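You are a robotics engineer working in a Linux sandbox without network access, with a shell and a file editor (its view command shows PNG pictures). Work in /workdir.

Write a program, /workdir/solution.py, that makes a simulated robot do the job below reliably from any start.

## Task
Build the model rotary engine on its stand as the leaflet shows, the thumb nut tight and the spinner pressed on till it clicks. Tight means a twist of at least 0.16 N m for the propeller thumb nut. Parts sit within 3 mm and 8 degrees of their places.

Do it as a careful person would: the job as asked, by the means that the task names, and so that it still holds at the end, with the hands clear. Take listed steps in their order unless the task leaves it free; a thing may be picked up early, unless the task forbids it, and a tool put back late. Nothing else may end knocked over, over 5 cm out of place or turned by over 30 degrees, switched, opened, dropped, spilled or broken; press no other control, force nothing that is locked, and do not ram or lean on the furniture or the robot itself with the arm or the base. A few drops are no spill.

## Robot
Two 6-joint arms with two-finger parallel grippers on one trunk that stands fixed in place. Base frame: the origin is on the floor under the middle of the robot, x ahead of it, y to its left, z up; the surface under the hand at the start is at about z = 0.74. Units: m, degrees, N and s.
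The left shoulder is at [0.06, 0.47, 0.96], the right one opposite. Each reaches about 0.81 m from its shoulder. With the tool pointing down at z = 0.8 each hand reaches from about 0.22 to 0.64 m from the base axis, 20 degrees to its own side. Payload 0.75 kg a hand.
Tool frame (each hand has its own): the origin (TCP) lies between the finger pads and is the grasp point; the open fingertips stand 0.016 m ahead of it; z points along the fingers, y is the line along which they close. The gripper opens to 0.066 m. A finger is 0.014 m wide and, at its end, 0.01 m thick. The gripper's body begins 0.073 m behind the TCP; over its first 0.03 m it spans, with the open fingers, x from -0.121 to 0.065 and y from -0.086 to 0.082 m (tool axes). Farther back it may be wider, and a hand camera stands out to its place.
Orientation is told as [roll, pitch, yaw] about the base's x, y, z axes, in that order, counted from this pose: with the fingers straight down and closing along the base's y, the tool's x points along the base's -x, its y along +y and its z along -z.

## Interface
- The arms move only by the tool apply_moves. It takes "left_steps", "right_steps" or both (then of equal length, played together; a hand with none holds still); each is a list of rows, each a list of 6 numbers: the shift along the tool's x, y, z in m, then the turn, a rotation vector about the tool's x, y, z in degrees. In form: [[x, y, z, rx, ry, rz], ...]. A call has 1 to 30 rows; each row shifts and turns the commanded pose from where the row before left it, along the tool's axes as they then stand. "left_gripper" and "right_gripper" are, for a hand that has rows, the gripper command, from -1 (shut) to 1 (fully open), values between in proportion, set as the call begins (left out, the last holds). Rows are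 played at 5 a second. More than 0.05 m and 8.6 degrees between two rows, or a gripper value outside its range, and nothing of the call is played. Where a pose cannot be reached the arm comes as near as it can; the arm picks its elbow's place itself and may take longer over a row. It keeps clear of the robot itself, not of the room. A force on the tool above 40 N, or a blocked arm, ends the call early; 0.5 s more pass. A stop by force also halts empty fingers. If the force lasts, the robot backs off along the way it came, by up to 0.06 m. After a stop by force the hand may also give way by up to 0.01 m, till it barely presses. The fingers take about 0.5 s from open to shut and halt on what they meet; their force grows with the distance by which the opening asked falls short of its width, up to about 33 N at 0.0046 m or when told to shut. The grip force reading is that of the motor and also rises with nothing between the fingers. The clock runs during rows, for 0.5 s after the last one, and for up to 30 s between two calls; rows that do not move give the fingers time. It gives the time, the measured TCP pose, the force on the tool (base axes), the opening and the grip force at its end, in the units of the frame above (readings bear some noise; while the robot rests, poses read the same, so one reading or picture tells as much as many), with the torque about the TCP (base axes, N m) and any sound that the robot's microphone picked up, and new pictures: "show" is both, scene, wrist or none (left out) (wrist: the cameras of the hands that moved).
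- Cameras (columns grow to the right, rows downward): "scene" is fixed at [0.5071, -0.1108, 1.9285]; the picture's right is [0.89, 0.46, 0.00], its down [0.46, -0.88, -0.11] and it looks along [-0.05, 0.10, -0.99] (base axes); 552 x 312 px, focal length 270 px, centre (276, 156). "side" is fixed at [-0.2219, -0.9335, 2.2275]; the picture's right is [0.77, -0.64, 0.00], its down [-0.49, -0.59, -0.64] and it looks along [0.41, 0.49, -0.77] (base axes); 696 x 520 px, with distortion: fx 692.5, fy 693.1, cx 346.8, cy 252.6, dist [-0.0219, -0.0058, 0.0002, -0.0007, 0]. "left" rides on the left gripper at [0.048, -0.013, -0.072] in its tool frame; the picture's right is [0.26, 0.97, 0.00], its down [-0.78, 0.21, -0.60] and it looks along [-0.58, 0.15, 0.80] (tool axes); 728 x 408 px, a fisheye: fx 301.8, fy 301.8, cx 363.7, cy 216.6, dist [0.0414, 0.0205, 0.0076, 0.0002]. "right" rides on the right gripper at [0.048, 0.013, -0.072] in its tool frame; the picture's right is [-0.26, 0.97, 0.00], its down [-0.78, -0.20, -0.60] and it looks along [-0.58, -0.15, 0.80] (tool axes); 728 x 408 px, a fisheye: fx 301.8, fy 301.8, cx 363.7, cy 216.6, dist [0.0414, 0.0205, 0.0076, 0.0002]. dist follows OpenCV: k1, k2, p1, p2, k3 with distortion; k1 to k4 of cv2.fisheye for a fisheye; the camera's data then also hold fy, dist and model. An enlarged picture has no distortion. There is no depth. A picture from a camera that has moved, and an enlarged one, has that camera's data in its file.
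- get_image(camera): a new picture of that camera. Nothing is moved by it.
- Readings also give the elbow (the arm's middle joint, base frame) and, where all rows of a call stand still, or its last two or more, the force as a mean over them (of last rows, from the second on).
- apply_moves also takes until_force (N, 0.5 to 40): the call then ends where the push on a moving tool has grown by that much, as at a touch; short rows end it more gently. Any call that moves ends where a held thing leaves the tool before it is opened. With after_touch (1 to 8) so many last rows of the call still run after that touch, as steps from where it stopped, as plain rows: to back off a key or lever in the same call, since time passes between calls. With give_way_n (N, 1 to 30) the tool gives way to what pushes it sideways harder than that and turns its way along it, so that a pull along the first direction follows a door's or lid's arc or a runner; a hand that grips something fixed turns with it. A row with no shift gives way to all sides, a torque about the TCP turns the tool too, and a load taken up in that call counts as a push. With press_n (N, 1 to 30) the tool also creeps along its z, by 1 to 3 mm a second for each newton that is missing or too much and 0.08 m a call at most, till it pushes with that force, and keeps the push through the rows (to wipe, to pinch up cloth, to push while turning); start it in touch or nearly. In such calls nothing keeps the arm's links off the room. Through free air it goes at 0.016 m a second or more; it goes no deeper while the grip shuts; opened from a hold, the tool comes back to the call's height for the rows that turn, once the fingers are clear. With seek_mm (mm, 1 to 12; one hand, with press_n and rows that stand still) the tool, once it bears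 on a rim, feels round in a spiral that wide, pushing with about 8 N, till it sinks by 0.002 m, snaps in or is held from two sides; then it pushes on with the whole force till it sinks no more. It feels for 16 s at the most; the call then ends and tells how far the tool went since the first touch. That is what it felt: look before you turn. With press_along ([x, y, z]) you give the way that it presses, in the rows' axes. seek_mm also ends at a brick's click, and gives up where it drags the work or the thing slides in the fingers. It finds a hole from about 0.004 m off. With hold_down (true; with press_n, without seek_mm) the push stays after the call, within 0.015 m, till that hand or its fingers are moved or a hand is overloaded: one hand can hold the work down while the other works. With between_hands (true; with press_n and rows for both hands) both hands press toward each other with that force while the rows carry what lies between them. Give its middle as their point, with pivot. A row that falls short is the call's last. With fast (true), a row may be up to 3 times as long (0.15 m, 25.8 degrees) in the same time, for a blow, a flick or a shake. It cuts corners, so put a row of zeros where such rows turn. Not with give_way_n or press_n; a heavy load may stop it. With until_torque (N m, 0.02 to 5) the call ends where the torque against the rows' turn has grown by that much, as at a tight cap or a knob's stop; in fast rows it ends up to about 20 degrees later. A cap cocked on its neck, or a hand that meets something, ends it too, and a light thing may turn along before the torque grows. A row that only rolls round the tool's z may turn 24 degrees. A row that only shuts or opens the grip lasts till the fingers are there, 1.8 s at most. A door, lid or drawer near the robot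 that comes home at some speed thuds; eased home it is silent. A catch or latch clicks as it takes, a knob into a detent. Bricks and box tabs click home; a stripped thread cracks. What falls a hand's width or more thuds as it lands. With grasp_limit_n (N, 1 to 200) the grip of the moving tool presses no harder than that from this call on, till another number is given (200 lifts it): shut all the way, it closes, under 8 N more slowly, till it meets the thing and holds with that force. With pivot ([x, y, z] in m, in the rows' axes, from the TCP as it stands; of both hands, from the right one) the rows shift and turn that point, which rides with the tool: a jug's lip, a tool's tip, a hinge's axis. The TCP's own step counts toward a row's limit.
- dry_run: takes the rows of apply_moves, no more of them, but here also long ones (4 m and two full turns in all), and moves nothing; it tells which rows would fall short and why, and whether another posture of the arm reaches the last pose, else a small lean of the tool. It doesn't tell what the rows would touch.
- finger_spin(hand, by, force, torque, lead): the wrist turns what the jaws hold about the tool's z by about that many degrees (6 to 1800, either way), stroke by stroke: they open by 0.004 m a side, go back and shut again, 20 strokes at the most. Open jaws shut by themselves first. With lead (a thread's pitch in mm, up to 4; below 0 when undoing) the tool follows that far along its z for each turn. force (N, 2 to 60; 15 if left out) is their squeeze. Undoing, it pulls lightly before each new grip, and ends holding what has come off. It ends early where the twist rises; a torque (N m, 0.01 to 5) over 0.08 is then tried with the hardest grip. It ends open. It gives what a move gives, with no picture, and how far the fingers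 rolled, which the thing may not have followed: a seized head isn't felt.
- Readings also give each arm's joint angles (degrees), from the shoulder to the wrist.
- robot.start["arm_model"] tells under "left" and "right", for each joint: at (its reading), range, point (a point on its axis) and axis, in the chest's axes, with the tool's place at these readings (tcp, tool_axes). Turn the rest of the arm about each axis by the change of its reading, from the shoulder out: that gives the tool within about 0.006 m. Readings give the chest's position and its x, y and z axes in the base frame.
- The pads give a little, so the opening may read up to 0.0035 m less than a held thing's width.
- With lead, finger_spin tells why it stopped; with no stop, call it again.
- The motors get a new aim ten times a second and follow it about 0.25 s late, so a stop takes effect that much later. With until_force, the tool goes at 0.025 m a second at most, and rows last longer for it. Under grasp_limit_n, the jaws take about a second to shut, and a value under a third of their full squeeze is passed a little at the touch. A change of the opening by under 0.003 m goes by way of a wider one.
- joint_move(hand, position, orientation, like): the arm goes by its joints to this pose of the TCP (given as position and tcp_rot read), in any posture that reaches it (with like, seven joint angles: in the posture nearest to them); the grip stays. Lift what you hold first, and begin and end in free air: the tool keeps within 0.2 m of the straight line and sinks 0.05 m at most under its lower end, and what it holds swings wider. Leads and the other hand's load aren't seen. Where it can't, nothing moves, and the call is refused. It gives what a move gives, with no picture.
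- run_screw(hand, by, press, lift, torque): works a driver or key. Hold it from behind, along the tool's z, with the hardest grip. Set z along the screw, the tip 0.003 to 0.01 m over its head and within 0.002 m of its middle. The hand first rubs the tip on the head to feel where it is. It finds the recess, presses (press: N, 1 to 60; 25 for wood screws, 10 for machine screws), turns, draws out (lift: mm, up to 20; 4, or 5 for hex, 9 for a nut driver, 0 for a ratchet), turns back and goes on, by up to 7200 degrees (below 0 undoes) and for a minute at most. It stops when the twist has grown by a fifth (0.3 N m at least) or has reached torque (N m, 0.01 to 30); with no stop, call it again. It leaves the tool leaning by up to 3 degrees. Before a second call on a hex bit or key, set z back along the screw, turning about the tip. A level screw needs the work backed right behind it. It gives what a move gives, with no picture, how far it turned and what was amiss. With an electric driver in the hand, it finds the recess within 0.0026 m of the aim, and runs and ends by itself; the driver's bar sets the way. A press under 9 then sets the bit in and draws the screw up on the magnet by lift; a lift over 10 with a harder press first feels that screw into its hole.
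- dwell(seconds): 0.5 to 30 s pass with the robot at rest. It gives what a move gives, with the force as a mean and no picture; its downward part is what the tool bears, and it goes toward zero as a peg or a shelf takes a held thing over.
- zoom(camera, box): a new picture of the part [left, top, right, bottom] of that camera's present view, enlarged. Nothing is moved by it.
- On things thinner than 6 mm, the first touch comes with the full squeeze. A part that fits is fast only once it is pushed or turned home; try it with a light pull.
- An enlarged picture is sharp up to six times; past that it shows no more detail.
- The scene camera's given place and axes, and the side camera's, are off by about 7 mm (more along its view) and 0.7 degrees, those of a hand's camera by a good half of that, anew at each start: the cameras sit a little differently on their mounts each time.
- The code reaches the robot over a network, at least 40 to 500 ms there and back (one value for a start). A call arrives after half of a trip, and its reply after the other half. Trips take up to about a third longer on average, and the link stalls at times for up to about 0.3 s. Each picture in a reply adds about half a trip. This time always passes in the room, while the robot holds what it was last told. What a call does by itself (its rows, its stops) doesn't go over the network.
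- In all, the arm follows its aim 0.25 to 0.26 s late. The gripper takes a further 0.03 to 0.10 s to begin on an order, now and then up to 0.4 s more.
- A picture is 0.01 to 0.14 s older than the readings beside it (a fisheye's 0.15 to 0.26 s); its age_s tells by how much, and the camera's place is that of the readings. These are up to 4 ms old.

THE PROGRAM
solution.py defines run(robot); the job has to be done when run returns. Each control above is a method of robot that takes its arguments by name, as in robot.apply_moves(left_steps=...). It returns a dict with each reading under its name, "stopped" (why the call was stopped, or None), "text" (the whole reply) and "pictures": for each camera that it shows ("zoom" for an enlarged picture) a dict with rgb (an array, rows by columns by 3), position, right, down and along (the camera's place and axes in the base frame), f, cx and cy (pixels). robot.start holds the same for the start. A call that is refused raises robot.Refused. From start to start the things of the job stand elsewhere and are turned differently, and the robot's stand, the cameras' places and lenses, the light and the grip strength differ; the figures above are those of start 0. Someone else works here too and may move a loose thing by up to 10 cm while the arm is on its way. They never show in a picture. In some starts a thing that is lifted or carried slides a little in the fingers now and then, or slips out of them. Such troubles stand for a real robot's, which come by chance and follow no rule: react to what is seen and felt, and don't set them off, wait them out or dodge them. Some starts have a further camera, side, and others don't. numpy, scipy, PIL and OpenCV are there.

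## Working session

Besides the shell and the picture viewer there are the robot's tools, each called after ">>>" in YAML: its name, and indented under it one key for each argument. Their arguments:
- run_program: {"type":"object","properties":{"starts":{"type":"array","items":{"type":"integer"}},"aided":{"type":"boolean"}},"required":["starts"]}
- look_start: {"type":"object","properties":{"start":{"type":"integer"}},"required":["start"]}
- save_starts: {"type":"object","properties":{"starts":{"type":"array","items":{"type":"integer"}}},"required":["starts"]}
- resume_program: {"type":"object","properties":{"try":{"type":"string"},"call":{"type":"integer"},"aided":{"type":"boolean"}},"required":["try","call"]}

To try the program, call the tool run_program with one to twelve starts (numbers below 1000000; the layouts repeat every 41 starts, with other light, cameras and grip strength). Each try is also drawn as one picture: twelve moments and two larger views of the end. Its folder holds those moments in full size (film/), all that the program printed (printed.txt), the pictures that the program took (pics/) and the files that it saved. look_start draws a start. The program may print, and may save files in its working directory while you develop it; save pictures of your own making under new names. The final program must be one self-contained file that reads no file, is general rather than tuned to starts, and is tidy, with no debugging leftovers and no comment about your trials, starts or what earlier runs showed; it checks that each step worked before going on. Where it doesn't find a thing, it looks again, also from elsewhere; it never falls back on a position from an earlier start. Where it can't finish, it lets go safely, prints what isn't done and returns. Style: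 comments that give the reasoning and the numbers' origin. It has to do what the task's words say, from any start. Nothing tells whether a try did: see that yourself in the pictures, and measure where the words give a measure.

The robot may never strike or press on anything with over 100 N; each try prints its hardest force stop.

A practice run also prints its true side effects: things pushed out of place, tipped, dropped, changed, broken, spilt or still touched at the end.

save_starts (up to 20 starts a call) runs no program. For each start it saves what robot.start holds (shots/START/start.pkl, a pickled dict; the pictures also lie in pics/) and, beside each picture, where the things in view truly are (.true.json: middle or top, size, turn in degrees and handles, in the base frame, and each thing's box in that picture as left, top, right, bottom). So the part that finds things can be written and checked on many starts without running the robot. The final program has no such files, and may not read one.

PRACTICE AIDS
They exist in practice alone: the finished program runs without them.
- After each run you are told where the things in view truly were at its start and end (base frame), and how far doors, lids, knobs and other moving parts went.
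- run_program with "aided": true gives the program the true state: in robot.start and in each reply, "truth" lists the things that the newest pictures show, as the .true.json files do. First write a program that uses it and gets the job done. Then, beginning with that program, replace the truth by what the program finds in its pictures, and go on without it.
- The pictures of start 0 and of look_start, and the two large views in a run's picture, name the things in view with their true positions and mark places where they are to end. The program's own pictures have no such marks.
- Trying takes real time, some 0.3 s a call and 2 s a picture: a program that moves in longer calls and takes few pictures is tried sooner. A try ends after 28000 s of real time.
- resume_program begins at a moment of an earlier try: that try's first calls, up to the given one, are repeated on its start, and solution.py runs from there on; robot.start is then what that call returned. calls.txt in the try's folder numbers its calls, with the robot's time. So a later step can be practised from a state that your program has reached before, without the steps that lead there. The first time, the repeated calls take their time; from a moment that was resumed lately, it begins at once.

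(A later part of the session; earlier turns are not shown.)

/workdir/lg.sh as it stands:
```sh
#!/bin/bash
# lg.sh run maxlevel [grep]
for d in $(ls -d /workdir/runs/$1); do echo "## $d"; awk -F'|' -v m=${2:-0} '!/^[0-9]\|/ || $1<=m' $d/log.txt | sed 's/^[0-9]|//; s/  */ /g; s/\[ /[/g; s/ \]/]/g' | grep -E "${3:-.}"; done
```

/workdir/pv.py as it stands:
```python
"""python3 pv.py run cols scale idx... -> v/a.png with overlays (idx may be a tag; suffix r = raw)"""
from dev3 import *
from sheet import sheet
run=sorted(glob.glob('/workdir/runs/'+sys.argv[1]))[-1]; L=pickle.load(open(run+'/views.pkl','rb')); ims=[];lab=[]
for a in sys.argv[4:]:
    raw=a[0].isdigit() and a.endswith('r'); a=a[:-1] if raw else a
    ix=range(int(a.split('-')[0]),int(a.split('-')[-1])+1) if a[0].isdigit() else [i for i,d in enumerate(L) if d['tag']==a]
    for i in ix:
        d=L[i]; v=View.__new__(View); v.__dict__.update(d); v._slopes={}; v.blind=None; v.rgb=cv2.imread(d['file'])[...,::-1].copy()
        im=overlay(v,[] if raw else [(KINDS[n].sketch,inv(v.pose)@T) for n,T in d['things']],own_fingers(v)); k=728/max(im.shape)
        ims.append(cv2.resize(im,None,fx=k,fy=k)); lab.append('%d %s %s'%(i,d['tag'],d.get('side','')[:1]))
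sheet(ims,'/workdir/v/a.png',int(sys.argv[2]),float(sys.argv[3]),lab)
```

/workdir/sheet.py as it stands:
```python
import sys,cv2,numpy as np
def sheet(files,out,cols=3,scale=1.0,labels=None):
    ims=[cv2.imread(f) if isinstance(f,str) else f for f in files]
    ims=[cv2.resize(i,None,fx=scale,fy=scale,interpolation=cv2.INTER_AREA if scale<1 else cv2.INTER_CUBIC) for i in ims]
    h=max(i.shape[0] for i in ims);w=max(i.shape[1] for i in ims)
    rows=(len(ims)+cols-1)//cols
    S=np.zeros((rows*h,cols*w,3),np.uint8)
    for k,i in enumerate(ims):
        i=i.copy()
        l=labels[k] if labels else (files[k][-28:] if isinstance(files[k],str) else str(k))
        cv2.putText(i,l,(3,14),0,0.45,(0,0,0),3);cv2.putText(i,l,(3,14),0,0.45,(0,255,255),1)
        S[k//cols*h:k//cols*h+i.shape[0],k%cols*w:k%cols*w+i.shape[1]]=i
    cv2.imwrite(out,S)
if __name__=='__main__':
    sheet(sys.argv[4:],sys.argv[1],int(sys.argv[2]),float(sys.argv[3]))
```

>>> run_program:
  starts: [492,493,494,496,497,503,506,509,511,514,531]

```text
start 492: the program ran to its end; ended at 1576 s after 922 calls; force stops 0; side effects: none; picture: runs/033_start492/film.png
truly, at the start (base frame, m): mounting ring middle [0.612, 0.283, 0.755], turned -115.0 degrees; intake pipe ring middle [0.572, 0.431, 0.757], turned 117.0 degrees; crankcase middle [0.469, -0.242, 0.759], turned -31.0 degrees; finned cylinder middle [0.501, 0.292, 0.763], turned -153.0 degrees; finned cylinder middle [0.421, 0.149, 0.763], turned -177.0 degrees; finned cylinder middle [0.321, 0.322, 0.763], turned 128.0 degrees; finned cylinder middle [0.534, 0.226, 0.763], turned 93.0 degrees; finned cylinder middle [0.598, 0.108, 0.763], turned 78.0 degrees; finned cylinder middle [0.598, 0.032, 0.763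], turned -89.0 degrees; finned cylinder middle [0.403, 0.419, 0.763], turned -7.0 degrees; finned cylinder middle [0.303, 0.194, 0.763], turned 7.0 degrees; finned cylinder middle [0.504, 0.158, 0.763], turned -66.0 degrees; crankcase cover middle [0.466, -0.094, 0.754], turned 168.0 degrees; push rod ring middle [0.65, -0.318, 0.756], turned 156.0 degrees; propeller boss middle [0.411, -0.42, 0.75], turned -43.0 degrees; wooden propeller middle [0.342, 0.025, 0.765], turned -90.0 degrees
truly, at the end (base frame, m): mounting ring middle [0.504, 0.025, 0.781], turned -124.0 degrees; intake pipe ring middle [0.503, 0.026, 0.795], turned 151.0 degrees; crankcase middle [0.505, 0.026, 0.813], turned -92.0 degrees; finned cylinder middle [0.501, 0.292, 0.763], turned -153.0 degrees; finned cylinder middle [0.537, -0.016, 0.818], turned -52.0 degrees; finned cylinder middle [0.32, 0.322, 0.763], turned 128.0 degrees; finned cylinder middle [0.534, 0.226, 0.763], turned 93.0 degrees; finned cylinder middle [0.55, 0.05, 0.818], turned 28.0 degrees; finned cylinder middle [0.598, 0.032, 0.763], turned -89.0 degrees; finned cylinder middle [0.403, 0.42, 0.763], turned -7.0 degrees; finned cylinder middle [0.556, 0.014, 0.818], turned -12.0 degrees; finned cylinder middle [0.504, 0.158, 0.763], turned -66.0 degrees; crankcase cover middle [0.466, -0.094, 0.754], turned 168.0 degrees; push rod ring middle [0.65, -0.318, 0.756], turned 155.0 degrees; propeller boss middle [0.411, -0.42, 0.75], turned -43.0 degrees; wooden propeller middle [0.342, 0.025, 0.765], turned -90.0 degrees
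Stopped, because no hand can take the cylinder as it lies. Not done: cylinder 4, cylinder 5, cylinder 6, cylinder 7, cylinder 8, cylinder 9, crankcase cover, push rod ring, propeller boss, propeller, washer, thumb nut, spinner.

start 493: the simulator could not run this start; take another

start 494: the simulator could not run this start; take another

start 496: the program ran to its end; ended at 2666 s after 1792 calls; force stops 1, the hardest at 41 N; side effects: none; picture: runs/033_start496/film.png
truly, at the start (base frame, m): mounting ring middle [0.439, 0.454, 0.755], turned 132.0 degrees; intake pipe ring middle [0.653, 0.446, 0.757], turned 103.0 degrees; crankcase middle [0.585, -0.049, 0.759], turned -90.0 degrees; finned cylinder middle [0.382, 0.383, 0.763], turned -175.0 degrees; finned cylinder middle [0.326, 0.264, 0.763], turned -177.0 degrees; finned cylinder middle [0.373, 0.11, 0.763], turned 93.0 degrees; finned cylinder middle [0.44, 0.582, 0.754], turned 1.0 degrees; finned cylinder middle [0.46, 0.242, 0.763], turned -69.0 degrees; finned cylinder middle [0.308, 0.376, 0.763], turned -144.0 degrees; finned cylinder middle [0.333, 0.527, 0.763], turned -99.0 degrees; finned cylinder middle [0.454, 0.341, 0.763], turned 18.0 degrees; finned cylinder middle [0.511, 0.572, 0.76], turned 95.0 degrees; crankcase cover middle [0.485, -0.054, 0.754], turned -90.0 degrees; push rod ring middle [0.582, -0.292, 0.756], turned -122.0 degrees; propeller boss middle [0.333, -0.171, 0.754], turned 87.0 degrees; wooden propeller middle [0.394, -0.091, 0.756], turned -89.0 degrees
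truly, at the end (base frame, m): mounting ring middle [0.49, 0.104, 0.781], turned -75.0 degrees; intake pipe ring middle [0.491, 0.106, 0.795], turned 40.0 degrees; crankcase middle [0.489, 0.106, 0.813], turned -81.0 degrees; finned cylinder middle [0.463, 0.06, 0.818], turned -120.0 degrees; finned cylinder middle [0.498, 0.053, 0.818], turned -81.0 degrees; finned cylinder middle [0.499, 0.156, 0.818], turned 80.0 degrees; finned cylinder middle [0.536, 0.259, 0.763], turned 149.0 degrees; finned cylinder middle [0.441, 0.123, 0.818], turned 159.0 degrees; finned cylinder middle [0.53, 0.138, 0.818], turned 40.0 degrees; finned cylinder middle [0.529, 0.071, 0.818], turned -41.0 degrees; finned cylinder middle [0.44, 0.088, 0.818], turned -160.0 degrees; finned cylinder middle [0.464, 0.15, 0.818], turned 119.0 degrees; crankcase cover middle [0.485, -0.054, 0.754], turned -90.0 degrees; push rod ring middle [0.582, -0.292, 0.756], turned -122.0 degrees; propeller boss middle [0.333, -0.171, 0.754], turned 87.0 degrees; wooden propeller middle [0.394, -0.091, 0.756], turned -89.0 degrees
Stopped, because the stand is not to be seen. Not done: cylinder 9, crankcase cover, push rod ring, propeller boss, propeller, washer, thumb nut, spinner.

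start 497: the simulator could not run this start; take another

start 503: the simulator could not run this start; take another

start 506: the program ran to its end; ended at 1705 s after 1172 calls; force stops 0; side effects: none; picture: runs/033_start506/film.png
truly, at the start (base frame, m): mounting ring middle [0.557, 0.143, 0.755], turned -85.0 degrees; intake pipe ring middle [0.616, 0.387, 0.757], turned -80.0 degrees; crankcase middle [0.585, -0.149, 0.759], turned -90.0 degrees; finned cylinder middle [0.409, 0.154, 0.763], turned 155.0 degrees; finned cylinder middle [0.452, 0.488, 0.753], turned -40.0 degrees; finned cylinder middle [0.526, 0.228, 0.763], turned 115.0 degrees; finned cylinder middle [0.311, 0.316, 0.763], turned 118.0 degrees; finned cylinder middle [0.479, 0.363, 0.763], turned 22.0 degrees; finned cylinder middle [0.602, 0.215, 0.763], turned -27.0 degrees; finned cylinder middle [0.312, 0.487, 0.754], turned -146.0 degrees; finned cylinder middle [0.329, 0.414, 0.763], turned -75.0 degrees; finned cylinder middle [0.476, 0.219, 0.763], turned -91.0 degrees; crankcase cover middle [0.486, -0.102, 0.754], turned 165.0 degrees; push rod ring middle [0.594, -0.333, 0.756], turned 166.0 degrees; propeller boss middle [0.42, -0.413, 0.751], turned 130.0 degrees; wooden propeller middle [0.342, 0.025, 0.765], turned -90.0 degrees
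truly, at the end (base frame, m): mounting ring middle [0.503, 0.02, 0.781], turned -68.0 degrees; intake pipe ring middle [0.501, 0.02, 0.795], turned 156.0 degrees; crankcase middle [0.502, 0.02, 0.813], turned -84.0 degrees; finned cylinder middle [0.554, 0.015, 0.818], turned -4.0 degrees; finned cylinder middle [0.452, 0.488, 0.753], turned -40.0 degrees; finned cylinder middle [0.526, 0.228, 0.763], turned 115.0 degrees; finned cylinder middle [0.437, -0.18, 0.763], turned 120.0 degrees; finned cylinder middle [0.479, 0.363, 0.763], turned 22.0 degrees; finned cylinder middle [0.602, 0.215, 0.763], turned -27.0 degrees; finned cylinder middle [0.545, 0.05, 0.818], turned 36.0 degrees; finned cylinder middle [0.329, 0.414, 0.763], turned -75.0 degrees; finned cylinder middle [0.54, -0.017, 0.818], turned -44.0 degrees; crankcase cover middle [0.486, -0.102, 0.754], turned 165.0 degrees; push rod ring middle [0.594, -0.333, 0.756], turned 166.0 degrees; propeller boss middle [0.42, -0.413, 0.751], turned 130.0 degrees; wooden propeller middle [0.342, 0.025, 0.765], turned -90.0 degrees
Stopped, because the cylinder has shifted too far in the fingers. Not done: cylinder 4, cylinder 5, cylinder 6, cylinder 7, cylinder 8, cylinder 9, crankcase cover, push rod ring, propeller boss, propeller, washer, thumb nut, spinner.

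start 509: the simulator could not run this start; take another

start 511: the program ran to its end; ended at 640 s after 376 calls; force stops 0; side effects: none; picture: runs/033_start511/film.png
truly, at the start (base frame, m): mounting ring middle [0.605, 0.399, 0.755], turned 18.0 degrees; intake pipe ring middle [0.564, 0.57, 0.757], turned -118.0 degrees; crankcase middle [0.589, 0.042, 0.759], turned 67.0 degrees; finned cylinder middle [0.327, 0.59, 0.763], turned 117.0 degrees; finned cylinder middle [0.371, 0.383, 0.763], turned 9.0 degrees; finned cylinder middle [0.484, 0.376, 0.763], turned 134.0 degrees; finned cylinder middle [0.366, 0.476, 0.763], turned -162.0 degrees; finned cylinder middle [0.294, 0.461, 0.763], turned -109.0 degrees; finned cylinder middle [0.521, 0.285, 0.763], turned -38.0 degrees; finned cylinder middle [0.423, 0.587, 0.763], turned -2.0 degrees; finned cylinder middle [0.619, 0.278, 0.763], turned -109.0 degrees; finned cylinder middle [0.401, 0.325, 0.763], turned -130.0 degrees; crankcase cover middle [0.419, -0.012, 0.754], turned -85.0 degrees; push rod ring middle [0.615, -0.198, 0.756], turned 120.0 degrees; propeller boss middle [0.342, 0.0, 0.754], turned 76.0 degrees; wooden propeller middle [0.342, 0.175, 0.765], turned -90.0 degrees
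truly, at the end (base frame, m): mounting ring middle [0.506, 0.176, 0.781], turned -14.0 degrees; intake pipe ring middle [0.507, 0.176, 0.795], turned 30.0 degrees; crankcase middle [0.589, 0.042, 0.759], turned 67.0 degrees; finned cylinder middle [0.327, 0.59, 0.763], turned 117.0 degrees; finned cylinder middle [0.371, 0.383, 0.763], turned 9.0 degrees; finned cylinder middle [0.484, 0.376, 0.763], turned 134.0 degrees; finned cylinder middle [0.366, 0.476, 0.763], turned -161.0 degrees; finned cylinder middle [0.294, 0.461, 0.763], turned -109.0 degrees; finned cylinder middle [0.521, 0.286, 0.763], turned -38.0 degrees; finned cylinder middle [0.423, 0.587, 0.763], turned -2.0 degrees; finned cylinder middle [0.536, 0.432, 0.763], turned -90.0 degrees; finned cylinder middle [0.401, 0.325, 0.763], turned -130.0 degrees; crankcase cover middle [0.419, -0.012, 0.754], turned -85.0 degrees; push rod ring middle [0.615, -0.198, 0.756], turned 120.0 degrees; propeller boss middle [0.342, 0.0, 0.754], turned 76.0 degrees; wooden propeller middle [0.342, 0.175, 0.765], turned -90.0 degrees
Stopped, because no hand can take the crankcase as it lies. Not done: crankcase, cylinder 1, cylinder 2, cylinder 3, cylinder 4, cylinder 5, cylinder 6, cylinder 7, cylinder 8, cylinder 9, crankcase cover, push rod ring, propeller boss, propeller, washer, thumb nut, spinner.

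start 514: the simulator could not run this start; take another

start 531: the simulator could not run this start; take another
```

```bash
cd /workdir; sort -k2 -n mem.log | head -5; head -24 mem.log | tr '\n' ';'; echo; for d in runs/033_*; do echo $d $(wc -l < $d/log.txt) $(tail -1 $d/log.txt | cut -c1-100); done 2>&1; dmesg 2>/dev/null | tail -3
```

```text
23:33:39 972 14.38
23:33:59 988 13.14
23:33:19 992 14.04
23:34:19 1005 12.59
23:32:58 1018 13.92
23:25:14 3598 0.14;23:25:34 3614 0.10;23:25:54 3380 0.47;23:26:14 3303 0.41;23:26:34 2872 1.42;23:26:54 2801 1.47;23:27:15 2428 2.37;23:27:35 2244 4.98;23:27:55 2050 7.45;23:28:15 1857 9.26;23:28:35 1736 10.83;23:28:55 1692 11.62;23:29:16 1511 12.18;23:29:36 1464 12.44;23:29:56 1397 12.11;23:30:16 1287 12.01;23:30:37 1238 11.94;23:30:57 1219 12.43;23:31:17 1135 12.51;23:31:37 1119 12.65;23:31:58 1043 13.18;23:32:18 1066 13.92;23:32:38 1042 14.06;23:32:58 1018 13.92;
runs/033_start492 808 0|920|1558 Stopped, because no hand can take the cylinder as it lies. Not done: cylinder 4, cylinder
runs/033_start493 2055 2|2330|3080 pic 430 relate
runs/033_start494 2011 1|2227|2949 model [-0.18 -0.46 0.07 -0. ] [0.83]
runs/033_start496 1558 0|1790|2654 Stopped, because the stand is not to be seen. Not done: cylinder 9, crankcase cover, pus
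runs/033_start497 1906 1|2138|3286 model [ 0.17 -0.17 -0.04 -0. ] [0.85]
runs/033_start503 1936 1|2085|3005 choose washer left cost 1.1 z [ 0.09 -0.15 -0.99] tip [-0. 0. 1.] at [395. 95. 0
runs/033_start506 1015 0|1163|1683 put down [ 1.31 0.64 -0.04 1.71 -2.27 -0.05]
runs/033_start509 1774 1|1968|2893 model [ 0.37 -0.21 -0.06 -0. ] [0.84]
runs/033_start511 340 0|374|623 Stopped, because no hand can take the crankcase as it lies. Not done: crankcase, cylinder
runs/033_start514 1903 1|2117|3101 model [-0.55 -0.33 -0.2 -0. ] [0.75]
runs/033_start531 1815 1|2004|3195 model [-0.19 0.18 0.07 0. ] [0.83]
```

```bash
cd /workdir && for d in runs/033_*; do echo $d $(stat -c %y $d/log.txt | cut -c12-19) $(ls $d | grep -v '^im\|^ck_' | tr '\n' ' '); done; tail -12 mem.log | tr '\n' ';'; df -h /workdir /tmp | cat; du -sh runs; ps aux --sort=-rss | head -4 | cut -c1-150
```

```text
runs/033_start492 00:10:24 calls.txt film film.png log.txt pics printed.txt solution.py views.pkl
runs/033_start493 00:51:09 log.txt pics printed.txt solution.py views.pkl
runs/033_start494 00:50:47 log.txt pics printed.txt solution.py views.pkl
runs/033_start496 00:39:01 calls.txt film film.png log.txt pics printed.txt solution.py views.pkl
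runs/033_start497 00:50:49 log.txt pics printed.txt solution.py views.pkl
runs/033_start503 00:50:58 log.txt pics printed.txt solution.py views.pkl
runs/033_start506 00:14:37 calls.txt film film.png log.txt pics printed.txt solution.py views.pkl
runs/033_start509 00:50:48 log.txt pics printed.txt solution.py views.pkl
runs/033_start511 23:49:08 calls.txt film film.png log.txt pics printed.txt solution.py views.pkl
runs/033_start514 00:50:53 log.txt pics printed.txt solution.py views.pkl
runs/033_start531 00:51:06 log.txt pics printed.txt solution.py views.pkl
00:50:16 2143 0.86;00:50:36 2140 0.95;00:50:56 2143 0.90;00:51:16 3574 0.90;00:51:36 3583 1.12;00:51:56 3553 1.15;00:52:16 3543 0.87;00:52:36 3537 0.76;00:52:56 3557 0.54;00:53:16 3581 0.39;00:53:36 3580 0.40;00:53:56 3577 0.29;Filesystem      Size  Used Avail Use% Mounted on
/dev/vda        252G   12G   70G  15% /
/dev/vda        252G   12G   70G  15% /
9.9G	runs
USER       PID %CPU %MEM    VSZ   RSS TTY      STAT START   TIME COMMAND
root         1  1.0  0.3  68908 14196 ?        S<Ll Dec21   5:22 /process_api --firecracker-init --addr 0.0.0.0:2024 --max-ws-buffer-size 32768 --bloc
agent      944  0.0  0.1   6040  5000 ?        Ss   Dec21   0:00 bash /dev/fd/3
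```

```bash
cd /workdir && for s in 492 493 494 496 497 503 506 509 511 514 531; do echo "== $s: $(grep -h 'STEP' runs/033_start$s/log.txt | awk -F'[| ]' '{printf "%s ", $3}')"; grep -h TROUBLE runs/033_start$s/log.txt | cut -d'|' -f2- | cut -c1-110; done
```

```text
== 492: 83 334 447 575 697 862 1076 1291 
103|212 TROUBLE no hand can take the cylinder as it lies
131|261 TROUBLE no hand can take the cylinder as it lies
159|306 TROUBLE no hand can take the cylinder as it lies
791|1318 TROUBLE no hand can take the cylinder as it lies
816|1366 TROUBLE no hand can take the cylinder as it lies
840|1413 TROUBLE no hand can take the cylinder as it lies
865|1460 TROUBLE no hand can take the cylinder as it lies
892|1509 TROUBLE no hand can take the cylinder as it lies
920|1558 TROUBLE no hand can take the cylinder as it lies
== 493: 73 214 344 515 611 964 1132 1522 1727 1955 2049 2144 2234 2401 2587 2701 2799 2917 3021 
264|402 TROUBLE the intake pipe ring slipped out of the fingers
453|646 TROUBLE the cylinder has been moved
498|712 TROUBLE the left arm was stopped: stopped in row 1 (left hand): the force on the tool passed its limit
534|767 TROUBLE the left arm was stopped: stopped in row 1 (left hand): the force on the tool passed its limit
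1370|1834 TROUBLE the fingers do not get down beside the cylinder
1839|2450 TROUBLE the crankcase cover slipped out of the fingers
== 494: 72 72 190 294 435 750 918 1062 1282 1433 1543 1649 2027 2113 2313 2462 2569 2682 2769 
799|1097 TROUBLE the cylinder has been moved
1283|1734 TROUBLE the cylinder has shifted too far in the fingers
1414|1893 TROUBLE the cylinder has shifted too far in the fingers
== 496: 74 210 332 606 719 952 1039 1125 1660 1757 1844 1935 2305 
58|126 TROUBLE the thumb nut has been moved
264|432 TROUBLE the intake pipe ring and the stand do not show together
808|1233 TROUBLE the cylinder has shifted too far in the fingers
907|1377 TROUBLE the cylinder has shifted too far in the fingers
1002|1507 TROUBLE the cylinder has shifted too far in the fingers
1376|2024 TROUBLE the cylinder has shifted too far in the fingers
1473|2181 TROUBLE the cylinder has shifted too far in the fingers
1609|2390 TROUBLE the left arm was stopped: stopped in row 2 (left hand): the force on the tool passed its lim
1657|2465 TROUBLE the stand is not to be seen
1690|2512 TROUBLE the stand is not to be seen
1724|2559 TROUBLE the stand is not to be seen
1757|2606 TROUBLE the stand is not to be seen
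1790|2654 TROUBLE the stand is not to be seen
== 497: 82 228 335 491 621 788 970 1147 1458 1705 1909 2100 2208 2379 2655 2776 2886 2999 3128 
1442|2246 TROUBLE the left arm was stopped: stopped in row 1 (left hand): the force on the tool passed its lim
== 503: 72 72 216 330 431 591 712 811 1048 1262 1477 1582 1678 2120 2302 2489 2600 2830 
590|904 TROUBLE the cylinder has shifted too far in the fingers
754|1128 TROUBLE the cylinder has shifted too far in the fingers
1152|1698 TROUBLE no hand can take the cylinder as it lies
1176|1739 TROUBLE no hand can take the cylinder as it lies
1201|1781 TROUBLE no hand can take the cylinder as it lies
1226|1823 TROUBLE no hand can take the cylinder as it lies
1877|2692 TROUBLE the propeller and the stand do not show together
2078|2996 TROUBLE the washer and the stand do not show together
== 506: 72 72 193 307 401 564 737 918 
699|1033 TROUBLE the fingers do not get down beside the cylinder
743|1099 TROUBLE the fingers do not get down beside the cylinder
825|1213 TROUBLE the cylinder and the crankcase do not show together
916|1352 TROUBLE the cylinder and the crankcase do not show together
1031|1502 TROUBLE the cylinder and the crankcase do not show together
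1140|1648 TROUBLE the cylinder has shifted too far in the fingers
== 509: 76 76 197 339 457 612 813 1016 1159 1285 1450 1627 1726 1832 1933 2043 2145 2272 2373 
== 511: 73 159 263 405 
253|429 TROUBLE no hand can take the crankcase as it lies
277|468 TROUBLE no hand can take the crankcase as it lies
301|509 TROUBLE no hand can take the crankcase as it lies
325|548 TROUBLE no hand can take the crankcase as it lies
350|586 TROUBLE no hand can take the crankcase as it lies
374|623 TROUBLE no hand can take the crankcase as it lies
== 514: 77 77 194 335 472 634 810 986 1465 1639 1883 2072 2178 2321 2430 2532 2706 2817 2976 
811|1239 TROUBLE the cylinder has shifted too far in the fingers
1710|2558 TROUBLE the propeller boss has been moved
== 531: 81 81 228 357 504 669 880 1088 1307 1493 1614 1953 2184 2311 2529 2639 2743 2857 3016 
1043|1726 TROUBLE the cylinder has shifted too far in the fingers
1206|1979 TROUBLE the cylinder has been moved
```

```bash
cd /workdir && for d in runs/033_*; do echo -n "${d: -3} "; awk '/STEP/{c=($0~/cylinder/); printf " "} c&&/ entry /{s=$0; gsub(/ +/," ",s); f=s; sub(/.*entry \[ ?/,"",f); sub(/\].*/,"",f); split(f,b," "); sub(/.*seen \[ ?/,"",s); split(s,a," "); printf "%s", (a[3]<-2.2?".":(a[3]-b[3]>2?"T":(b[3]>1?"A":"r")))} c&&/TROUBLE/{printf "!"} END{print ""}' $d/log.txt; done; ./lg.sh '033*496' 2 'sink|stir|over|entry|choose|TROU' | awk -F'|' '($1>=750 && $1<=810)' | cut -c1-150
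```

```text
492      . . . !!!!!!
493      !!!r. . rrr. . !. . . . .      
494      . . . !. . . . T!T!. .      
496      . . . T!T!T!. . . . T!T!. !!!!!!
497      . . . . r. . . . !.      
503      . . . T!. T!. . . . !!!!.     
506      . . . !!!!!T!
509      . r. . . . . . . .      
511     
514      . . . TT!. . . . . r.      
531      . . . . . . T!. !r. .      
758|1148 choose cylinder left cost 0.3 lean 0 z [-0.13 0. -0.99] tip [29. 0. -5.] at [476. 118. 66.] roll -0 6
767|1162 sink [0.14 -0.17 14.49 0.05 -0.71 0.03] [-0.07 0.26]
768|1163 sink [-0.51 -0.21 6.17 0.02 -0.69 0.] [0. -0.08]
769|1163 sink [-1.11 0.32 0.36 -0.15 -0.15 0.07] [-0.04 -0.23]
773|1168 choose cylinder left cost 0.8 lean -0 z [-0.12 -0. -0.99] tip [30. 0. -6.] at [476. 118. 66.] roll -0 1
792|1208 over [0.12 -0.14 2.76 0.3 -0.03 -0.13] True
797|1211 over [0.4 0.24 2.75 0.32 -0.12 -0.13] True
798|1220 sink [1.24 -0.54 3.19 -0.07 -0.52 -0.18] [0.72 0.17]
799|1221 sink [0.83 -0.52 2.65 -0.17 -0.79 -0.11] [0.85 0.3]
800|1221 sink [0.77 0. 2.48 -0.38 -0.99 -0.16] [1.1 0.27]
801|1222 sink [0.63 -0.18 1.48 -0.49 -1.16 -0.09] [1.1 0.44]
802|1223 sink [0.53 -0.21 1.06 -0.55 -1.21 -0.07] [1.1 0.59]
803|1224 sink [-0.26 -0.13 -0.64 -0.61 -1.25 -0.19] [1.1 0.43]
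804|1225 stir [-0.06 -0.24 0.92 -0.7 -1.36 -0.22] [1.1 0.43]
805|1226 stir [-0.36 -0.54 -0.47 -0.78 -1.53 -0.18] [1.1 0.43]
807|1227 entry [-0.06 -0.79 -2.65] seen [-0.92 -0.85 3.49 0.59 -10.06 -0.22]
808|1233 TROUBLE the cylinder has shifted too far in the fingers
```

```bash
cd /workdir && grep -n "def cylinder_shape" -A42 src/e_parts.py; grep -n "def crankcase" -A28 src/e_parts.py; for s in 494 496 503 514 531 506; do ./lg.sh "033*$s" 2 'entry|TROU|choose cyl.*66\.\]|over|pic.*relate' | grep -B7 "shifted too" | grep -v "^--" | awk '/choose/{c=$0} /over/{o=$0} /entry/{e=$0} /pic/{p=$0} /TROU/{print o; print e, p}' | cut -c1-160; done
```

```text
76:def cylinder_shape(barrel=1.0, fins=True):
77-    """Its frame lies on its axis at the flange's back, with x toward the head and z along the rocker post.
78-
79-    barrel is the weight of the round edges, which say nothing about how it is rolled.
80-    """
81-    shape = Shape()
82-    shape.block([0, -6.8, -7.9], [3.5, 6.8, 7.9], 1.2)
83-    shape.block([3.9, -3.8, -7.8], [8.2, 3.8, 7.8], 0.7)
84-    shape.block([49.8, -1.5, 6], [53.4, 1.5, 17.7], 1.5)
85-    shape.round([8.2, 0, 0], [10.4, 0, 0], 9.8, rims=(barrel, barrel), flank=barrel)
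86-    shape.round([10.4, 0, 0], [49.7, 0, 0], 7.8, rims=(0, 0), flank=0.7 * barrel)
87-    if fins:
88-        for x in 18 + 2.39 * np.arange(13):
89-            shape.round([x, 0, 0], [x + 0.85, 0, 0], 10.3, rims=(0.2, 0.2), flank=0.5)
90-    else:
91-        shape.round([18, 0, 0], [47.6, 0, 0], 10.2, rims=(0.5 * barrel, 0.3 * barrel), flank=1.5 * barrel)
92-    shape.round([49.7, 0, 0], [52.7, 0, 0], 9.4, 8.4, rims=(0.4 * barrel, 0.7 * barrel), flank=barrel)
93-    shape.round([53, 0, 0], [60.5, 0, 0], 1.4, rims=(0, 0), flank=barrel)
94-    return shape
95-
96-
97-def cover_shape():
98-    shape = disc(32.5, 10, holes=True, foot=0.3)
99-    for out in radial(NINTHS):
100-        shape.circle(28 * out + Z * 11.2, 1.9, weight=0.25)
101-    return shape
102-
103-
104-def push_rod_shape():
105-    shape = disc(21, 14, holes=True)
106-    for out in radial(NINTHS):
107-        shape.round(21 * out + Z * 2, 79.5 * out + Z * 2, 1.1, rims=(0, 0), flank=0.25)
108-    return shape
109-
110-
111-def propeller_shape():
112-    """The blades lie along x and are twisted: their leading edge is the higher one."""
113-    shape = disc(17, 14, bevel=0.5)
114-    sections = [(17, 9.3, 9.0, 3), (28, 8, 8, 4.5), (50, 12.5, 11.7, 5), (78, 15.7, 14.3, 4.5), (104, 14.8, 13.6, 3.5),
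115-                (122, 9.3, 8.5, 2), (130, 3.3, 2.2, 0.5)]
116-    for R in (np.eye(3), turn(Z * np.pi)):
117-        leading = np.array([[x, front, 7 + rise] for x, front, _, rise in sections]) @ R
118-        trailing = np.array([[x, -back, 7 - rise] for x, _, back, rise in sections]) @ R
60:def crankcase_shape():
61-    """Nine faces, each with a T-slot that is open at the top."""
62-    shape, half = Shape(), 33 * np.tan(20 * DEG)
63-    slot = [(33, 4.38), (29, 4.38), (29, 7.2), (24.6, 7.2)]
64-    for angle in NINTHS:
65-        R = turn(Z * angle).T
66-        rim = [(33, half)] + slot + [(x, -y) for x, y in slot[::-1]] + [(33, -half)]
67-        shape.lines(np.c_[rim, np.full(len(rim), 20)] @ R, spacing=1.0)
68-        shape.lines(np.array([[33, -half, 0], [33, half, 0]]) @ R, weight=0.3)
69-        shape.lines(np.array([[33, -4.38, 20], [33, -4.38, 4], [33, 4.38, 4], [33, 4.38, 20]]) @ R, weight=0.5, spacing=1.5)
70-    corners = 33 / np.cos(20 * DEG) * radial(NINTHS + 20 * DEG)
71-    shape.solid(np.r_[corners, corners + Z * 20])
72-    bores(shape, 20, True)
73-    return shape
74-
75-
76-def cylinder_shape(barrel=1.0, fins=True):
77-    """Its frame lies on its axis at the flange's back, with x toward the head and z along the rocker post.
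78-
79-    barrel is the weight of the round edges, which say nothing about how it is rolled.
80-    """
81-    shape = Shape()
82-    shape.block([0, -6.8, -7.9], [3.5, 6.8, 7.9], 1.2)
83-    shape.block([3.9, -3.8, -7.8], [8.2, 3.8, 7.8], 0.7)
84-    shape.block([49.8, -1.5, 6], [53.4, 1.5, 17.7], 1.5)
85-    shape.round([8.2, 0, 0], [10.4, 0, 0], 9.8, rims=(barrel, barrel), flank=barrel)
86-    shape.round([10.4, 0, 0], [49.7, 0, 0], 7.8, rims=(0, 0), flank=0.7 * barrel)
87-    if fins:
88-        for x in 18 + 2.39 * np.arange(13):
1261|1710 over [0.05 -0.19 3.09 -0.21 -0.35 0.39] True
1282|1728 entry [1.71 -1.17 -1.81] seen [0.96 -0.23 3.81 -12.15 -7.14 0.1] 1261|1710 pic 251 relate
1389|1869 over [-0.48 0.11 4.98 -0.04 0.07 -0.54] True
1413|1888 entry [1.72 -1.52 -2.44] seen [0.07 1.67 5.58 -21.84 -11.91 -0.53] 1385|1863 pic 273 relate
797|1211 over [0.4 0.24 2.75 0.32 -0.12 -0.13] True
807|1227 entry [-0.06 -0.79 -2.65] seen [-0.92 -0.85 3.49 0.59 -10.06 -0.22] 797|1211 pic 166 relate
891|1356 over [-0.04 -0.05 3.65 -0.2 0.31 0.38] True
906|1370 entry [-1.6 -0.34 -5.47] seen [-3.27 -0.58 4.12 1.49 -19.34 -0.9] 891|1356 pic 184 relate
990|1492 over [0.18 0.32 2.26 0.18 0.22 0.09] True
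1001|1501 entry [-1.64 -0.48 -4.28] seen [-2.19 -0.7 3.16 2.51 -12.4 -0.03] 987|1486 pic 202 relate
1365|2006 over [-0.27 -0.16 3.71 0.04 -0.02 -0.2] True
1375|2017 entry [1.33 0.46 -5.01] seen [2.11 1.5 4.14 -10.21 13.05 -0.21] 1365|2006 pic 276 relate
1459|2164 over [-0.06 -0.15 2.96 -0.25 -0.39 -0.05] True
1472|2174 entry [1. 0.21 -4.18] seen [1.51 0.71 3.77 -8.96 9.77 -0.18] 1457|2158 pic 294 relate
577|889 over [-0.13 -0.14 3.28 0.02 -0.03 -0.24] True
589|899 entry [-0.71 -1.29 -2.96] seen [-1.34 -1.16 2.45 -0.62 -11.68 -0.61] 573|883 pic 115 relate
745|1116 over [-0.27 0.25 3.03 0.04 -0.1 0.13] True
753|1122 entry [0.33 -0.32 -2.44] seen [-0.11 -0.33 3.23 -6.34 -8.87 -0.28] 743|1111 pic 147 relate
781|1207 over [-0.16 -0.17 3.44 0.3 -0.16 0.19] True
810|1233 entry [2.5 1.65 -5.96] seen [-3.56 5.58 0.77 -14.36 2.02 -12.02] 779|1202 pic 150 relate
1025|1704 over [-0.12 0.37 3.33 0.11 0. 0.74] True
1042|1719 entry [-0.37 0.35 -3.39] seen [-1.12 0.84 4.06 -7.48 -11.14 0.49] 1020|1694 pic 194 relate
1128|1633 over [-0.17 0.28 2.38 0.15 -0.02 -0.1] True
1139|1642 entry [1. -0.69 -4.97] seen [0.9 -1.95 3.55 13.96 0.03 -0.58] 1124|1626 pic 222 relate
```

```bash
cd /workdir && ./lg.sh '033*492' 1 'inspect|choose|TROU|STEP|put down' | awk -F'|' '($1<=160) || ($1>=780 && $1<=800)' | cut -c1-170; ./lg.sh '033*511' 1 'inspect|choose|TROU|STEP| stand|crankc' | awk -F'|' '($1<=42) || ($1>=235 && $1<=280)' | cut -c1-170;  ./lg.sh '033*503' 1 'inspect|choose|TROU|STEP|put down' | awk -F'|' '($1>=1135 && $1<=1330)' | cut -c1-170
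```

```text
## /workdir/runs/033_start492
43|83 STEP room round the stand
56|129 inspect cylinder [593.15 77.15 9.47] z [-0.1 -0.01 0.99] merit 0.74
56|129 choose cylinder left cost 1.5 end lean -23 z [0. -0.38 -0.92] tip [27. -2. -6.] at [581. 131. 10.] roll 0 2
77|162 choose cylinder left cost 0.2 end lean -28 z [0.01 -0.47 -0.88] tip [27. -3. -6.] at [595. 183. 10.] roll 45 1
90|191 put down [0.24 -1.12 -0.12 0.2 0.34 -0.02]
103|212 inspect cylinder [596.28 44.49 14.21] z [0.07 -0.24 0.97] merit 0.52
103|212 TROUBLE no hand can take the cylinder as it lies
131|261 inspect cylinder [596.64 44.43 14.41] z [0.07 -0.25 0.96] merit 0.55
131|261 TROUBLE no hand can take the cylinder as it lies
159|306 inspect cylinder [596.32 44.52 15.27] z [0.04 -0.26 0.97] merit 0.55
159|306 TROUBLE no hand can take the cylinder as it lies
791|1318 inspect cylinder [597.23 37.84 13.05] z [0.4 -0.21 0.89] merit 0.51
791|1318 TROUBLE no hand can take the cylinder as it lies
## /workdir/runs/033_start511
42|73 stand [525.11 180.27 0.08] yaw 30 tilt 0 merit 0.69
42|73 crankcase [609.17 48.22 -0.11] yaw 67 tilt 0 merit 0.82
42|73 crankcase cover [439.21 -7.79 -0.09] yaw 35 tilt 0 merit 0.85
42|73 STEP room round the stand
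242|405 STEP crankcase
253|429 inspect crankcase [608.84 48.06 0.54] z [0. -0. 1.] merit 0.92
253|429 TROUBLE no hand can take the crankcase as it lies
277|468 inspect crankcase [608.93 48.02 0.52] z [0. 0. 1.] merit 0.86
277|468 TROUBLE no hand can take the crankcase as it lies
1141|1678 STEP cylinder 9
1152|1698 inspect cylinder [271.11 439.11 -1.13] z [-1. -0.02 -0.02] merit 0.81
1152|1698 choose cylinder left cost 1.5 end lean 105 z [0. 0.97 0.26] tip [27. 6. 2.] at [335. 447. 10.] roll -90 3
1152|1698 TROUBLE no hand can take the cylinder as it lies
1176|1739 inspect cylinder [270.58 439.18 -0.98] z [-1. -0.02 -0.01] merit 0.81
1176|1739 choose cylinder left cost 2.1 end lean 98 z [0. 0.99 0.13] tip [27. 6. 1.] at [335. 447. 10.] roll -90 6
1176|1739 TROUBLE no hand can take the cylinder as it lies
1201|1781 inspect cylinder [271.41 439.19 -2.22] z [-1. -0.02 -0.03] merit 0.82
1201|1781 choose cylinder left cost 4.6 lean 98 z [-0.26 0.96 0.13] tip [39. 3. 0.] at [311. 461. 10.] roll -90 105
1201|1781 TROUBLE no hand can take the cylinder as it lies
1226|1823 inspect cylinder [270.89 439.45 -1.39] z [-1. -0.02 -0.01] merit 0.81
1226|1823 choose cylinder left cost 4.7 end lean 98 z [0. 0.99 0.13] tip [27. 6. 1.] at [335. 447. 10.] roll -90 109
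1226|1823 TROUBLE no hand can take the cylinder as it lies
1251|1869 inspect cylinder [270.46 438.51 1.11] z [-1. -0.01 -0.02] merit 0.82
1251|1869 choose cylinder left cost 29.1 end lean 120 z [0. 0.87 0.5] tip [27. 5. 3.] at [335. 387. 10.] roll -90 169
1266|1892 choose cylinder left cost 31.1 end lean 119 z [0. 0.87 0.49] tip [26. 6. 4.] at [335. 387. 10.] roll -90 1
1276|1905 put down [-0.72 0.25 -0.06 0.17 -0.25 -0.08]
1288|1918 inspect cylinder [333.88 387.29 10.71] z [-1. 0. -0.01] merit 0.74
1288|1918 choose cylinder left cost 23.8 end lean 82 z [0. 0.99 -0.13] tip [27. 6. -1.] at [335. 387. 10.] roll -45 18
1303|1937 choose cylinder left cost 23.1 end lean 82 z [-0.01 0.99 -0.13] tip [26. 6. -1.] at [321. 391. 10.] roll -45 1
1314|1953 put down [0.05 0.15 0.29 0.13 0.18 -0.4]
1326|1966 inspect cylinder [320.74 390.81 10.8] z [-0.6 0.35 0.71] merit 0.70
1326|1966 choose cylinder left cost 6.5 end lean 38 z [0. 0.61 -0.79] tip [27. 4. -5.] at [335. 387. 10.] roll 0 148
```

```bash
cd /workdir && ./lg.sh '033*496' 2 . | awk -F'|' '($1>=1570 && $1<=1660)' | grep -v "slid" | cut -c1-200; for s in 493 497; do ./lg.sh "033*$s" 2 . | grep -B7 "TROUBLE the left arm" | cut -c1-200; done
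```

```text
1570|2305 align right [2.34 1.58 0.78] share 0.84
1570|2305 align left [0.33 0.48 0.41] share 0.94
1570|2305 placed [-0.13 0.59 0.23 -0.68 1.97 1.14] [0.69 0.59]
1570|2305 pic 313 placed
1570|2305 pic 314 placed
1570|2305 == checkpoint cylinder_8 1570 cpu 621 rss 319
1570|2305 STEP cylinder 9
1570|2305 choose cylinder left cost 3.2 lean 7 z [0.13 0.13 -0.98] tip [30. 0. -3.] at [525. 119. 66.] roll 0 106
1573|2316 bearings left True [0.01 -0.01 -0.04 -0. -0. -0.] [0.24 0. -0.24 0.02 -0.02 -0.03]
1573|2316 pic 315 bearings
1578|2322 bearings left True [0.01 -0. 0.04 -0.01 0. -0.] [0.26 0.28 -0.1 0.01 0.01 -0.01]
1578|2322 pic 316 bearings
1580|2323 pic 317 inspect
1580|2323 pic 318 inspect
1580|2323 inspect cylinder [421.58 206.41 10.34] z [-0. 0. 1.] merit 0.67
1580|2323 choose cylinder left cost 3.2 lean 7 z [0.13 0.13 -0.98] tip [30. 0. -3.] at [525. 119. 66.] roll 0 95
1583|2331 bearings left True [0.02 0.01 0. -0. -0. 0.] [0.33 0.11 0.2 -0.01 -0. -0.]
1583|2331 pic 319 bearings
1585|2332 before [-0.19 0.03 0.06 -0.19 0.14 -0.05] share 0.58
1585|2332 pic 320 before
1587|2334 sink [-0.71 2.07 15.4 -0.16 -0.25 0.62] [0.1 -0.]
1588|2335 sink [-1.49 1.91 5.79 0.02 0.02 0.85] [-0.05 -0.1]
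1589|2336 sink [-0.16 0.23 1.7 -0.05 -0.01 0.87] [0.07 -0.21]
1590|2337 sink [0.44 -0.29 0.21 -0.05 -0.01 0.84] [-0.02 -0.06]
1590|2337 at grasp [0.44 -0.29 0.21 -0.05 -0.01 0.84]
1591|2339 shut 20.7 23.7 [1.65 -2.02 0.27 -0.4 0.02 0.9]
1594|2341 grip [-0.21 0.1 -0.11 1.04 1.22 0.38] [0.71 0.72 0.72 0.71] opening 20.7 lean 9 [29.89 0.47 -3.19]
1594|2341 pic 321 grip
1594|2341 choose cylinder left cost 5.5 lean 9 z [0.12 0.16 -0.98] tip [30. 0. -3.] at [525. 119. 66.] roll 0 1
1598|2375 watch [-0.28 -0.9 0.32] 0.36 own [0.98 -0.2] hidden 0.00
1602|2382 bearings left True [-0.09 0.03 0.05 -0. -0.01 0.] [-1.82 0.56 0.67 -0.04 -0.06 0.02]
1602|2382 pic 322 bearings
1608|2386 grip [-0.02 0.03 0.27 0.15 -0.07 -0.02] [0.68 0.67] opening 20.7 lean 9 [29.91 0.45 -3.48]
1608|2386 align right [-1.16 -0.27 0.56] share 0.63
1608|2386 grip [0. 0.04 0.05 0.37 0.03 -0.08] [0.65 0.65] opening 20.7 lean 9 [29.92 0.43 -3.48]
1608|2386 model [-0.01 0.31 -0.13 0.21] [0.1 0.1]
1608|2386 pic 323 relate
1608|2386 pic 324 relate
1609|2390 !! [] stopped in row 2 (left hand): the force on the tool passed its limit at 41 N (the readings are from after the stop); the commanded pose is now the measured one
1609|2390 TROUBLE the left arm was stopped: stopped in row 2 (left hand): the force on the tool passed its limit at 41 N (the readings are from after the stop); the commanded pose is now the measured 
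1616|2396 grip [-0.02 -0.04 0.01 -0.44 0.13 0.09] [0.66 0.66 0.66 0.66] opening 20.8 lean 9 [29.93 0.47 -3.46]
1616|2396 pic 325 grip
1616|2396 choose cylinder left cost 1.4 lean 9 z [0.13 0.16 -0.98] tip [30. 0. -3.] at [559. 241. 10.] roll 0 1
1620|2417 bearings left True [0. -0.01 -0. 0. -0. 0.] [0.11 -0.12 0.07 0.07 0.02 0.02]
1620|2417 pic 326 bearings
1622|2418 grip [0.12 0.01 -0.06 0.31 -0.29 0.04] [0.72 0.72] opening 20.7 lean 10 [30.04 0.54 -3.35]
1625|2422 sink [0.97 -0.19 9.34 -0.02 -0.48 -0.15] [-0.36 0.32]
1626|2423 sink [-0.64 0.35 3.6 -0.09 -0.71 -0.23] [-0.36 0.18]
1627|2423 sink [0.22 -0.03 1.01 -0.27 -1.28 -0.18] [-0.36 0.19]
1628|2424 sink [0.22 -0.08 -0.12 -0.42 -1.5 -0.28] [-0.36 0.03]
1628|2424 put down [0.46 -0.26 0.52 -0.42 -1.5 -0.28]
1633|2431 bearings left True [-0.01 0.01 -0.04 0.01 -0. 0.01] [0.06 0.02 -0.17 0.04 -0.02 0.03]
1633|2431 pic 327 bearings
1638|2438 bearings left True [-0.03 0.04 0.02 -0.01 0.01 -0.01] [-0.07 0.3 0.21 0. 0.02 -0.05]
1638|2438 pic 328 bearings
1640|2439 model [-0.42 -0.51 -0.5 0.46] [0.09 0.21]
1640|2439 pic 329 stand
1640|2439 pic 330 stand
1649|2456 bearings left True [0.02 0.03 0.02 0. -0. 0.] [-0.07 0.09 0.24 0.03 0.01 0.01]
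1649|2456 pic 331 bearings
1655|2463 bearings left True [0. -0.01 0.05 0. -0. -0.] [0.1 0.11 0.25 0.01 0.01 -0.04]
1655|2463 pic 332 bearings
1657|2465 model [-0.29 0.24 -0.05 -0.74] [0.08 0.17]
1657|2465 pic 333 stand
1657|2465 pic 334 stand
1657|2465 TROUBLE the stand is not to be seen
493|708 sink [-0.08 1.49 4.65 -0.03 -0.54 0.2] [0. 0.23]
494|709 sink [-0.27 -0.2 1.43 -0.09 -0.43 0.16] [0.14 0.18]
495|710 sink [-0.13 0.18 1.12 -0.12 -0.45 0.15] [0.33 0.09]
496|711 sink [0.14 0.32 0.82 -0.31 -0.4 0.43] [0.43 0.09]
497|711 sink [0.02 0.57 0.73 -0.35 -0.99 0.72] [2. 0.06]
498|712 !! [] stopped in row 1 (left hand): the force on the tool passed its limit at 51 N (the readings are from after the stop); the commanded pose is now the measured one
498|712 sink [-0.19 0.85 1.23 -0.78 -1.9 1.03] stopped in row 1 (left hand): the force on the tool passed its limit at 51 N (the readings are from after the stop); the commanded pose is now the measur
498|712 TROUBLE the left arm was stopped: stopped in row 1 (left hand): the force on the tool passed its limit at 51 N (the readings are from after the stop); the commanded pose is now the measured on
--
527|761 pic 111 bearings
529|763 before [0.08 0.24 0.08 -0.11 -0.25 0.08] share 0.68
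529|763 pic 112 before
532|766 sink [-5.21 -1.62 11.95 -0.34 0.42 0.38] [0.48 -0.06]
533|766 sink [-2.8 -0.44 4.76 -0.47 0.19 0.48] [0.62 -0.32]
534|767 !! [] stopped in row 1 (left hand): the force on the tool passed its limit at 42 N (the readings are from after the stop); the commanded pose is now the measured one
534|767 sink [-2.97 -0.36 4.7 -0.85 0.26 0.53] stopped in row 1 (left hand): the force on the tool passed its limit at 42 N (the readings are from after the stop); the commanded pose is now the measur
534|767 TROUBLE the left arm was stopped: stopped in row 1 (left hand): the force on the tool passed its limit at 42 N (the readings are from after the stop); the commanded pose is now the measured on
1437|2241 sink [0.11 -0.16 4.22 -0.11 0.25 -0.14] [0.4 -0.21]
1438|2242 sink [0.45 -0.06 4.11 -0. 0.22 -0.28] [0.81 -0.21]
1439|2243 sink [0.92 -0.09 3.83 0.16 0.07 -0.52] [1.07 -0.21]
1440|2244 sink [1.32 -0.2 3.64 0.2 -0.89 -0.71] [2. -0.07]
1441|2245 sink [1.4 -0.23 3.36 0.08 -1.69 -0.71] [2. 0.09]
1442|2246 !! [] stopped in row 1 (left hand): the force on the tool passed its limit at 46 N (the readings are from after the stop); the commanded pose is now the measured one
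1442|2246 sink [0.77 -0.2 4.08 -0.03 -1.96 -0.79] stopped in row 1 (left hand): the force on the tool passed its limit at 46 N (the readings are from after the stop); the commanded pose is now the mea
1442|2246 TROUBLE the left arm was stopped: stopped in row 1 (left hand): the force on the tool passed its limit at 46 N (the readings are from after the stop); the commanded pose is now the measured 
```

```bash
cd /workdir && python3 pv.py '033*496' 4 0.45 313 314 323 324 329 330 333 334; ./lg.sh '033*496' 1 ' stand |model' | awk -F'|' '$1<=42 || $1>1500' | cut -c1-120; sed -n '1594,1610p' runs/033_start496/calls.txt | cut -c1-160
```

```text
## /workdir/runs/033_start496
42|74 stand [505.23 120.17 -0.31] yaw 30 tilt 0 merit 0.74
1506|2227 model [-0.03 -0.07 0.28 0.02] [0.66 0.7]
1541|2275 model [0.44 -0.17 0.05 -1.2] [0.9 0.86]
1551|2286 model [0.2 -0.3 0.35 -1.02] [0.89 0.38]
1608|2386 model [-0.01 0.31 -0.13 0.21] [0.1 0.1]
1640|2439 model [-0.42 -0.51 -0.5 0.46] [0.09 0.21]
1657|2465 model [-0.29 0.24 -0.05 -0.74] [0.08 0.17]
1657|2465 TROUBLE the stand is not to be seen
1673|2486 model [-0.14 0.4 -0.01 0.07] [0.08 0.18]
1690|2512 model [0.09 0.01 -0.32 -0.75] [0.09 0.16]
1690|2512 TROUBLE the stand is not to be seen
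1707|2534 model [0.14 0.94 0.11 -1.26] [0.09 0.18]
1724|2559 model [0.5 -0.28 -0.12 -1.79] [0.08 0.17]
1724|2559 TROUBLE the stand is not to be seen
1740|2580 model [-0.01 0.56 -0.13 -0.76] [0.09 0.17]
1757|2606 model [0.51 -0. -0.26 -1.96] [0.09 0.17]
1757|2606 TROUBLE the stand is not to be seen
1773|2628 model [-0.04 0.77 -0.42 -0.68] [0.08 0.17]
1790|2654 model [0.37 -0.89 0.07 -1.66] [0.08 0.19]
1790|2654 TROUBLE the stand is not to be seen
1790|2654 Stopped, because the stand is not to be seen. Not done: cylinder 9, crankcase cover, push rod ring, propeller 
1594 2341.8 s zoom
1595 2348.7 s apply_moves
1596 2365.4 s apply_moves
1597 2372.0 s apply_moves
1598 2375.0 s apply_moves
1599 2381.2 s apply_moves
1600 2382.1 s apply_moves
1601 2382.9 s apply_moves
1602 2383.0 s zoom
1603 2384.1 s apply_moves
1604 2384.9 s apply_moves
1605 2385.0 s zoom
1606 2385.9 s apply_moves
1607 2386.7 s apply_moves
1608 2386.8 s zoom
1609 2390.4 s apply_moves
1610 2391.3 s apply_moves
```

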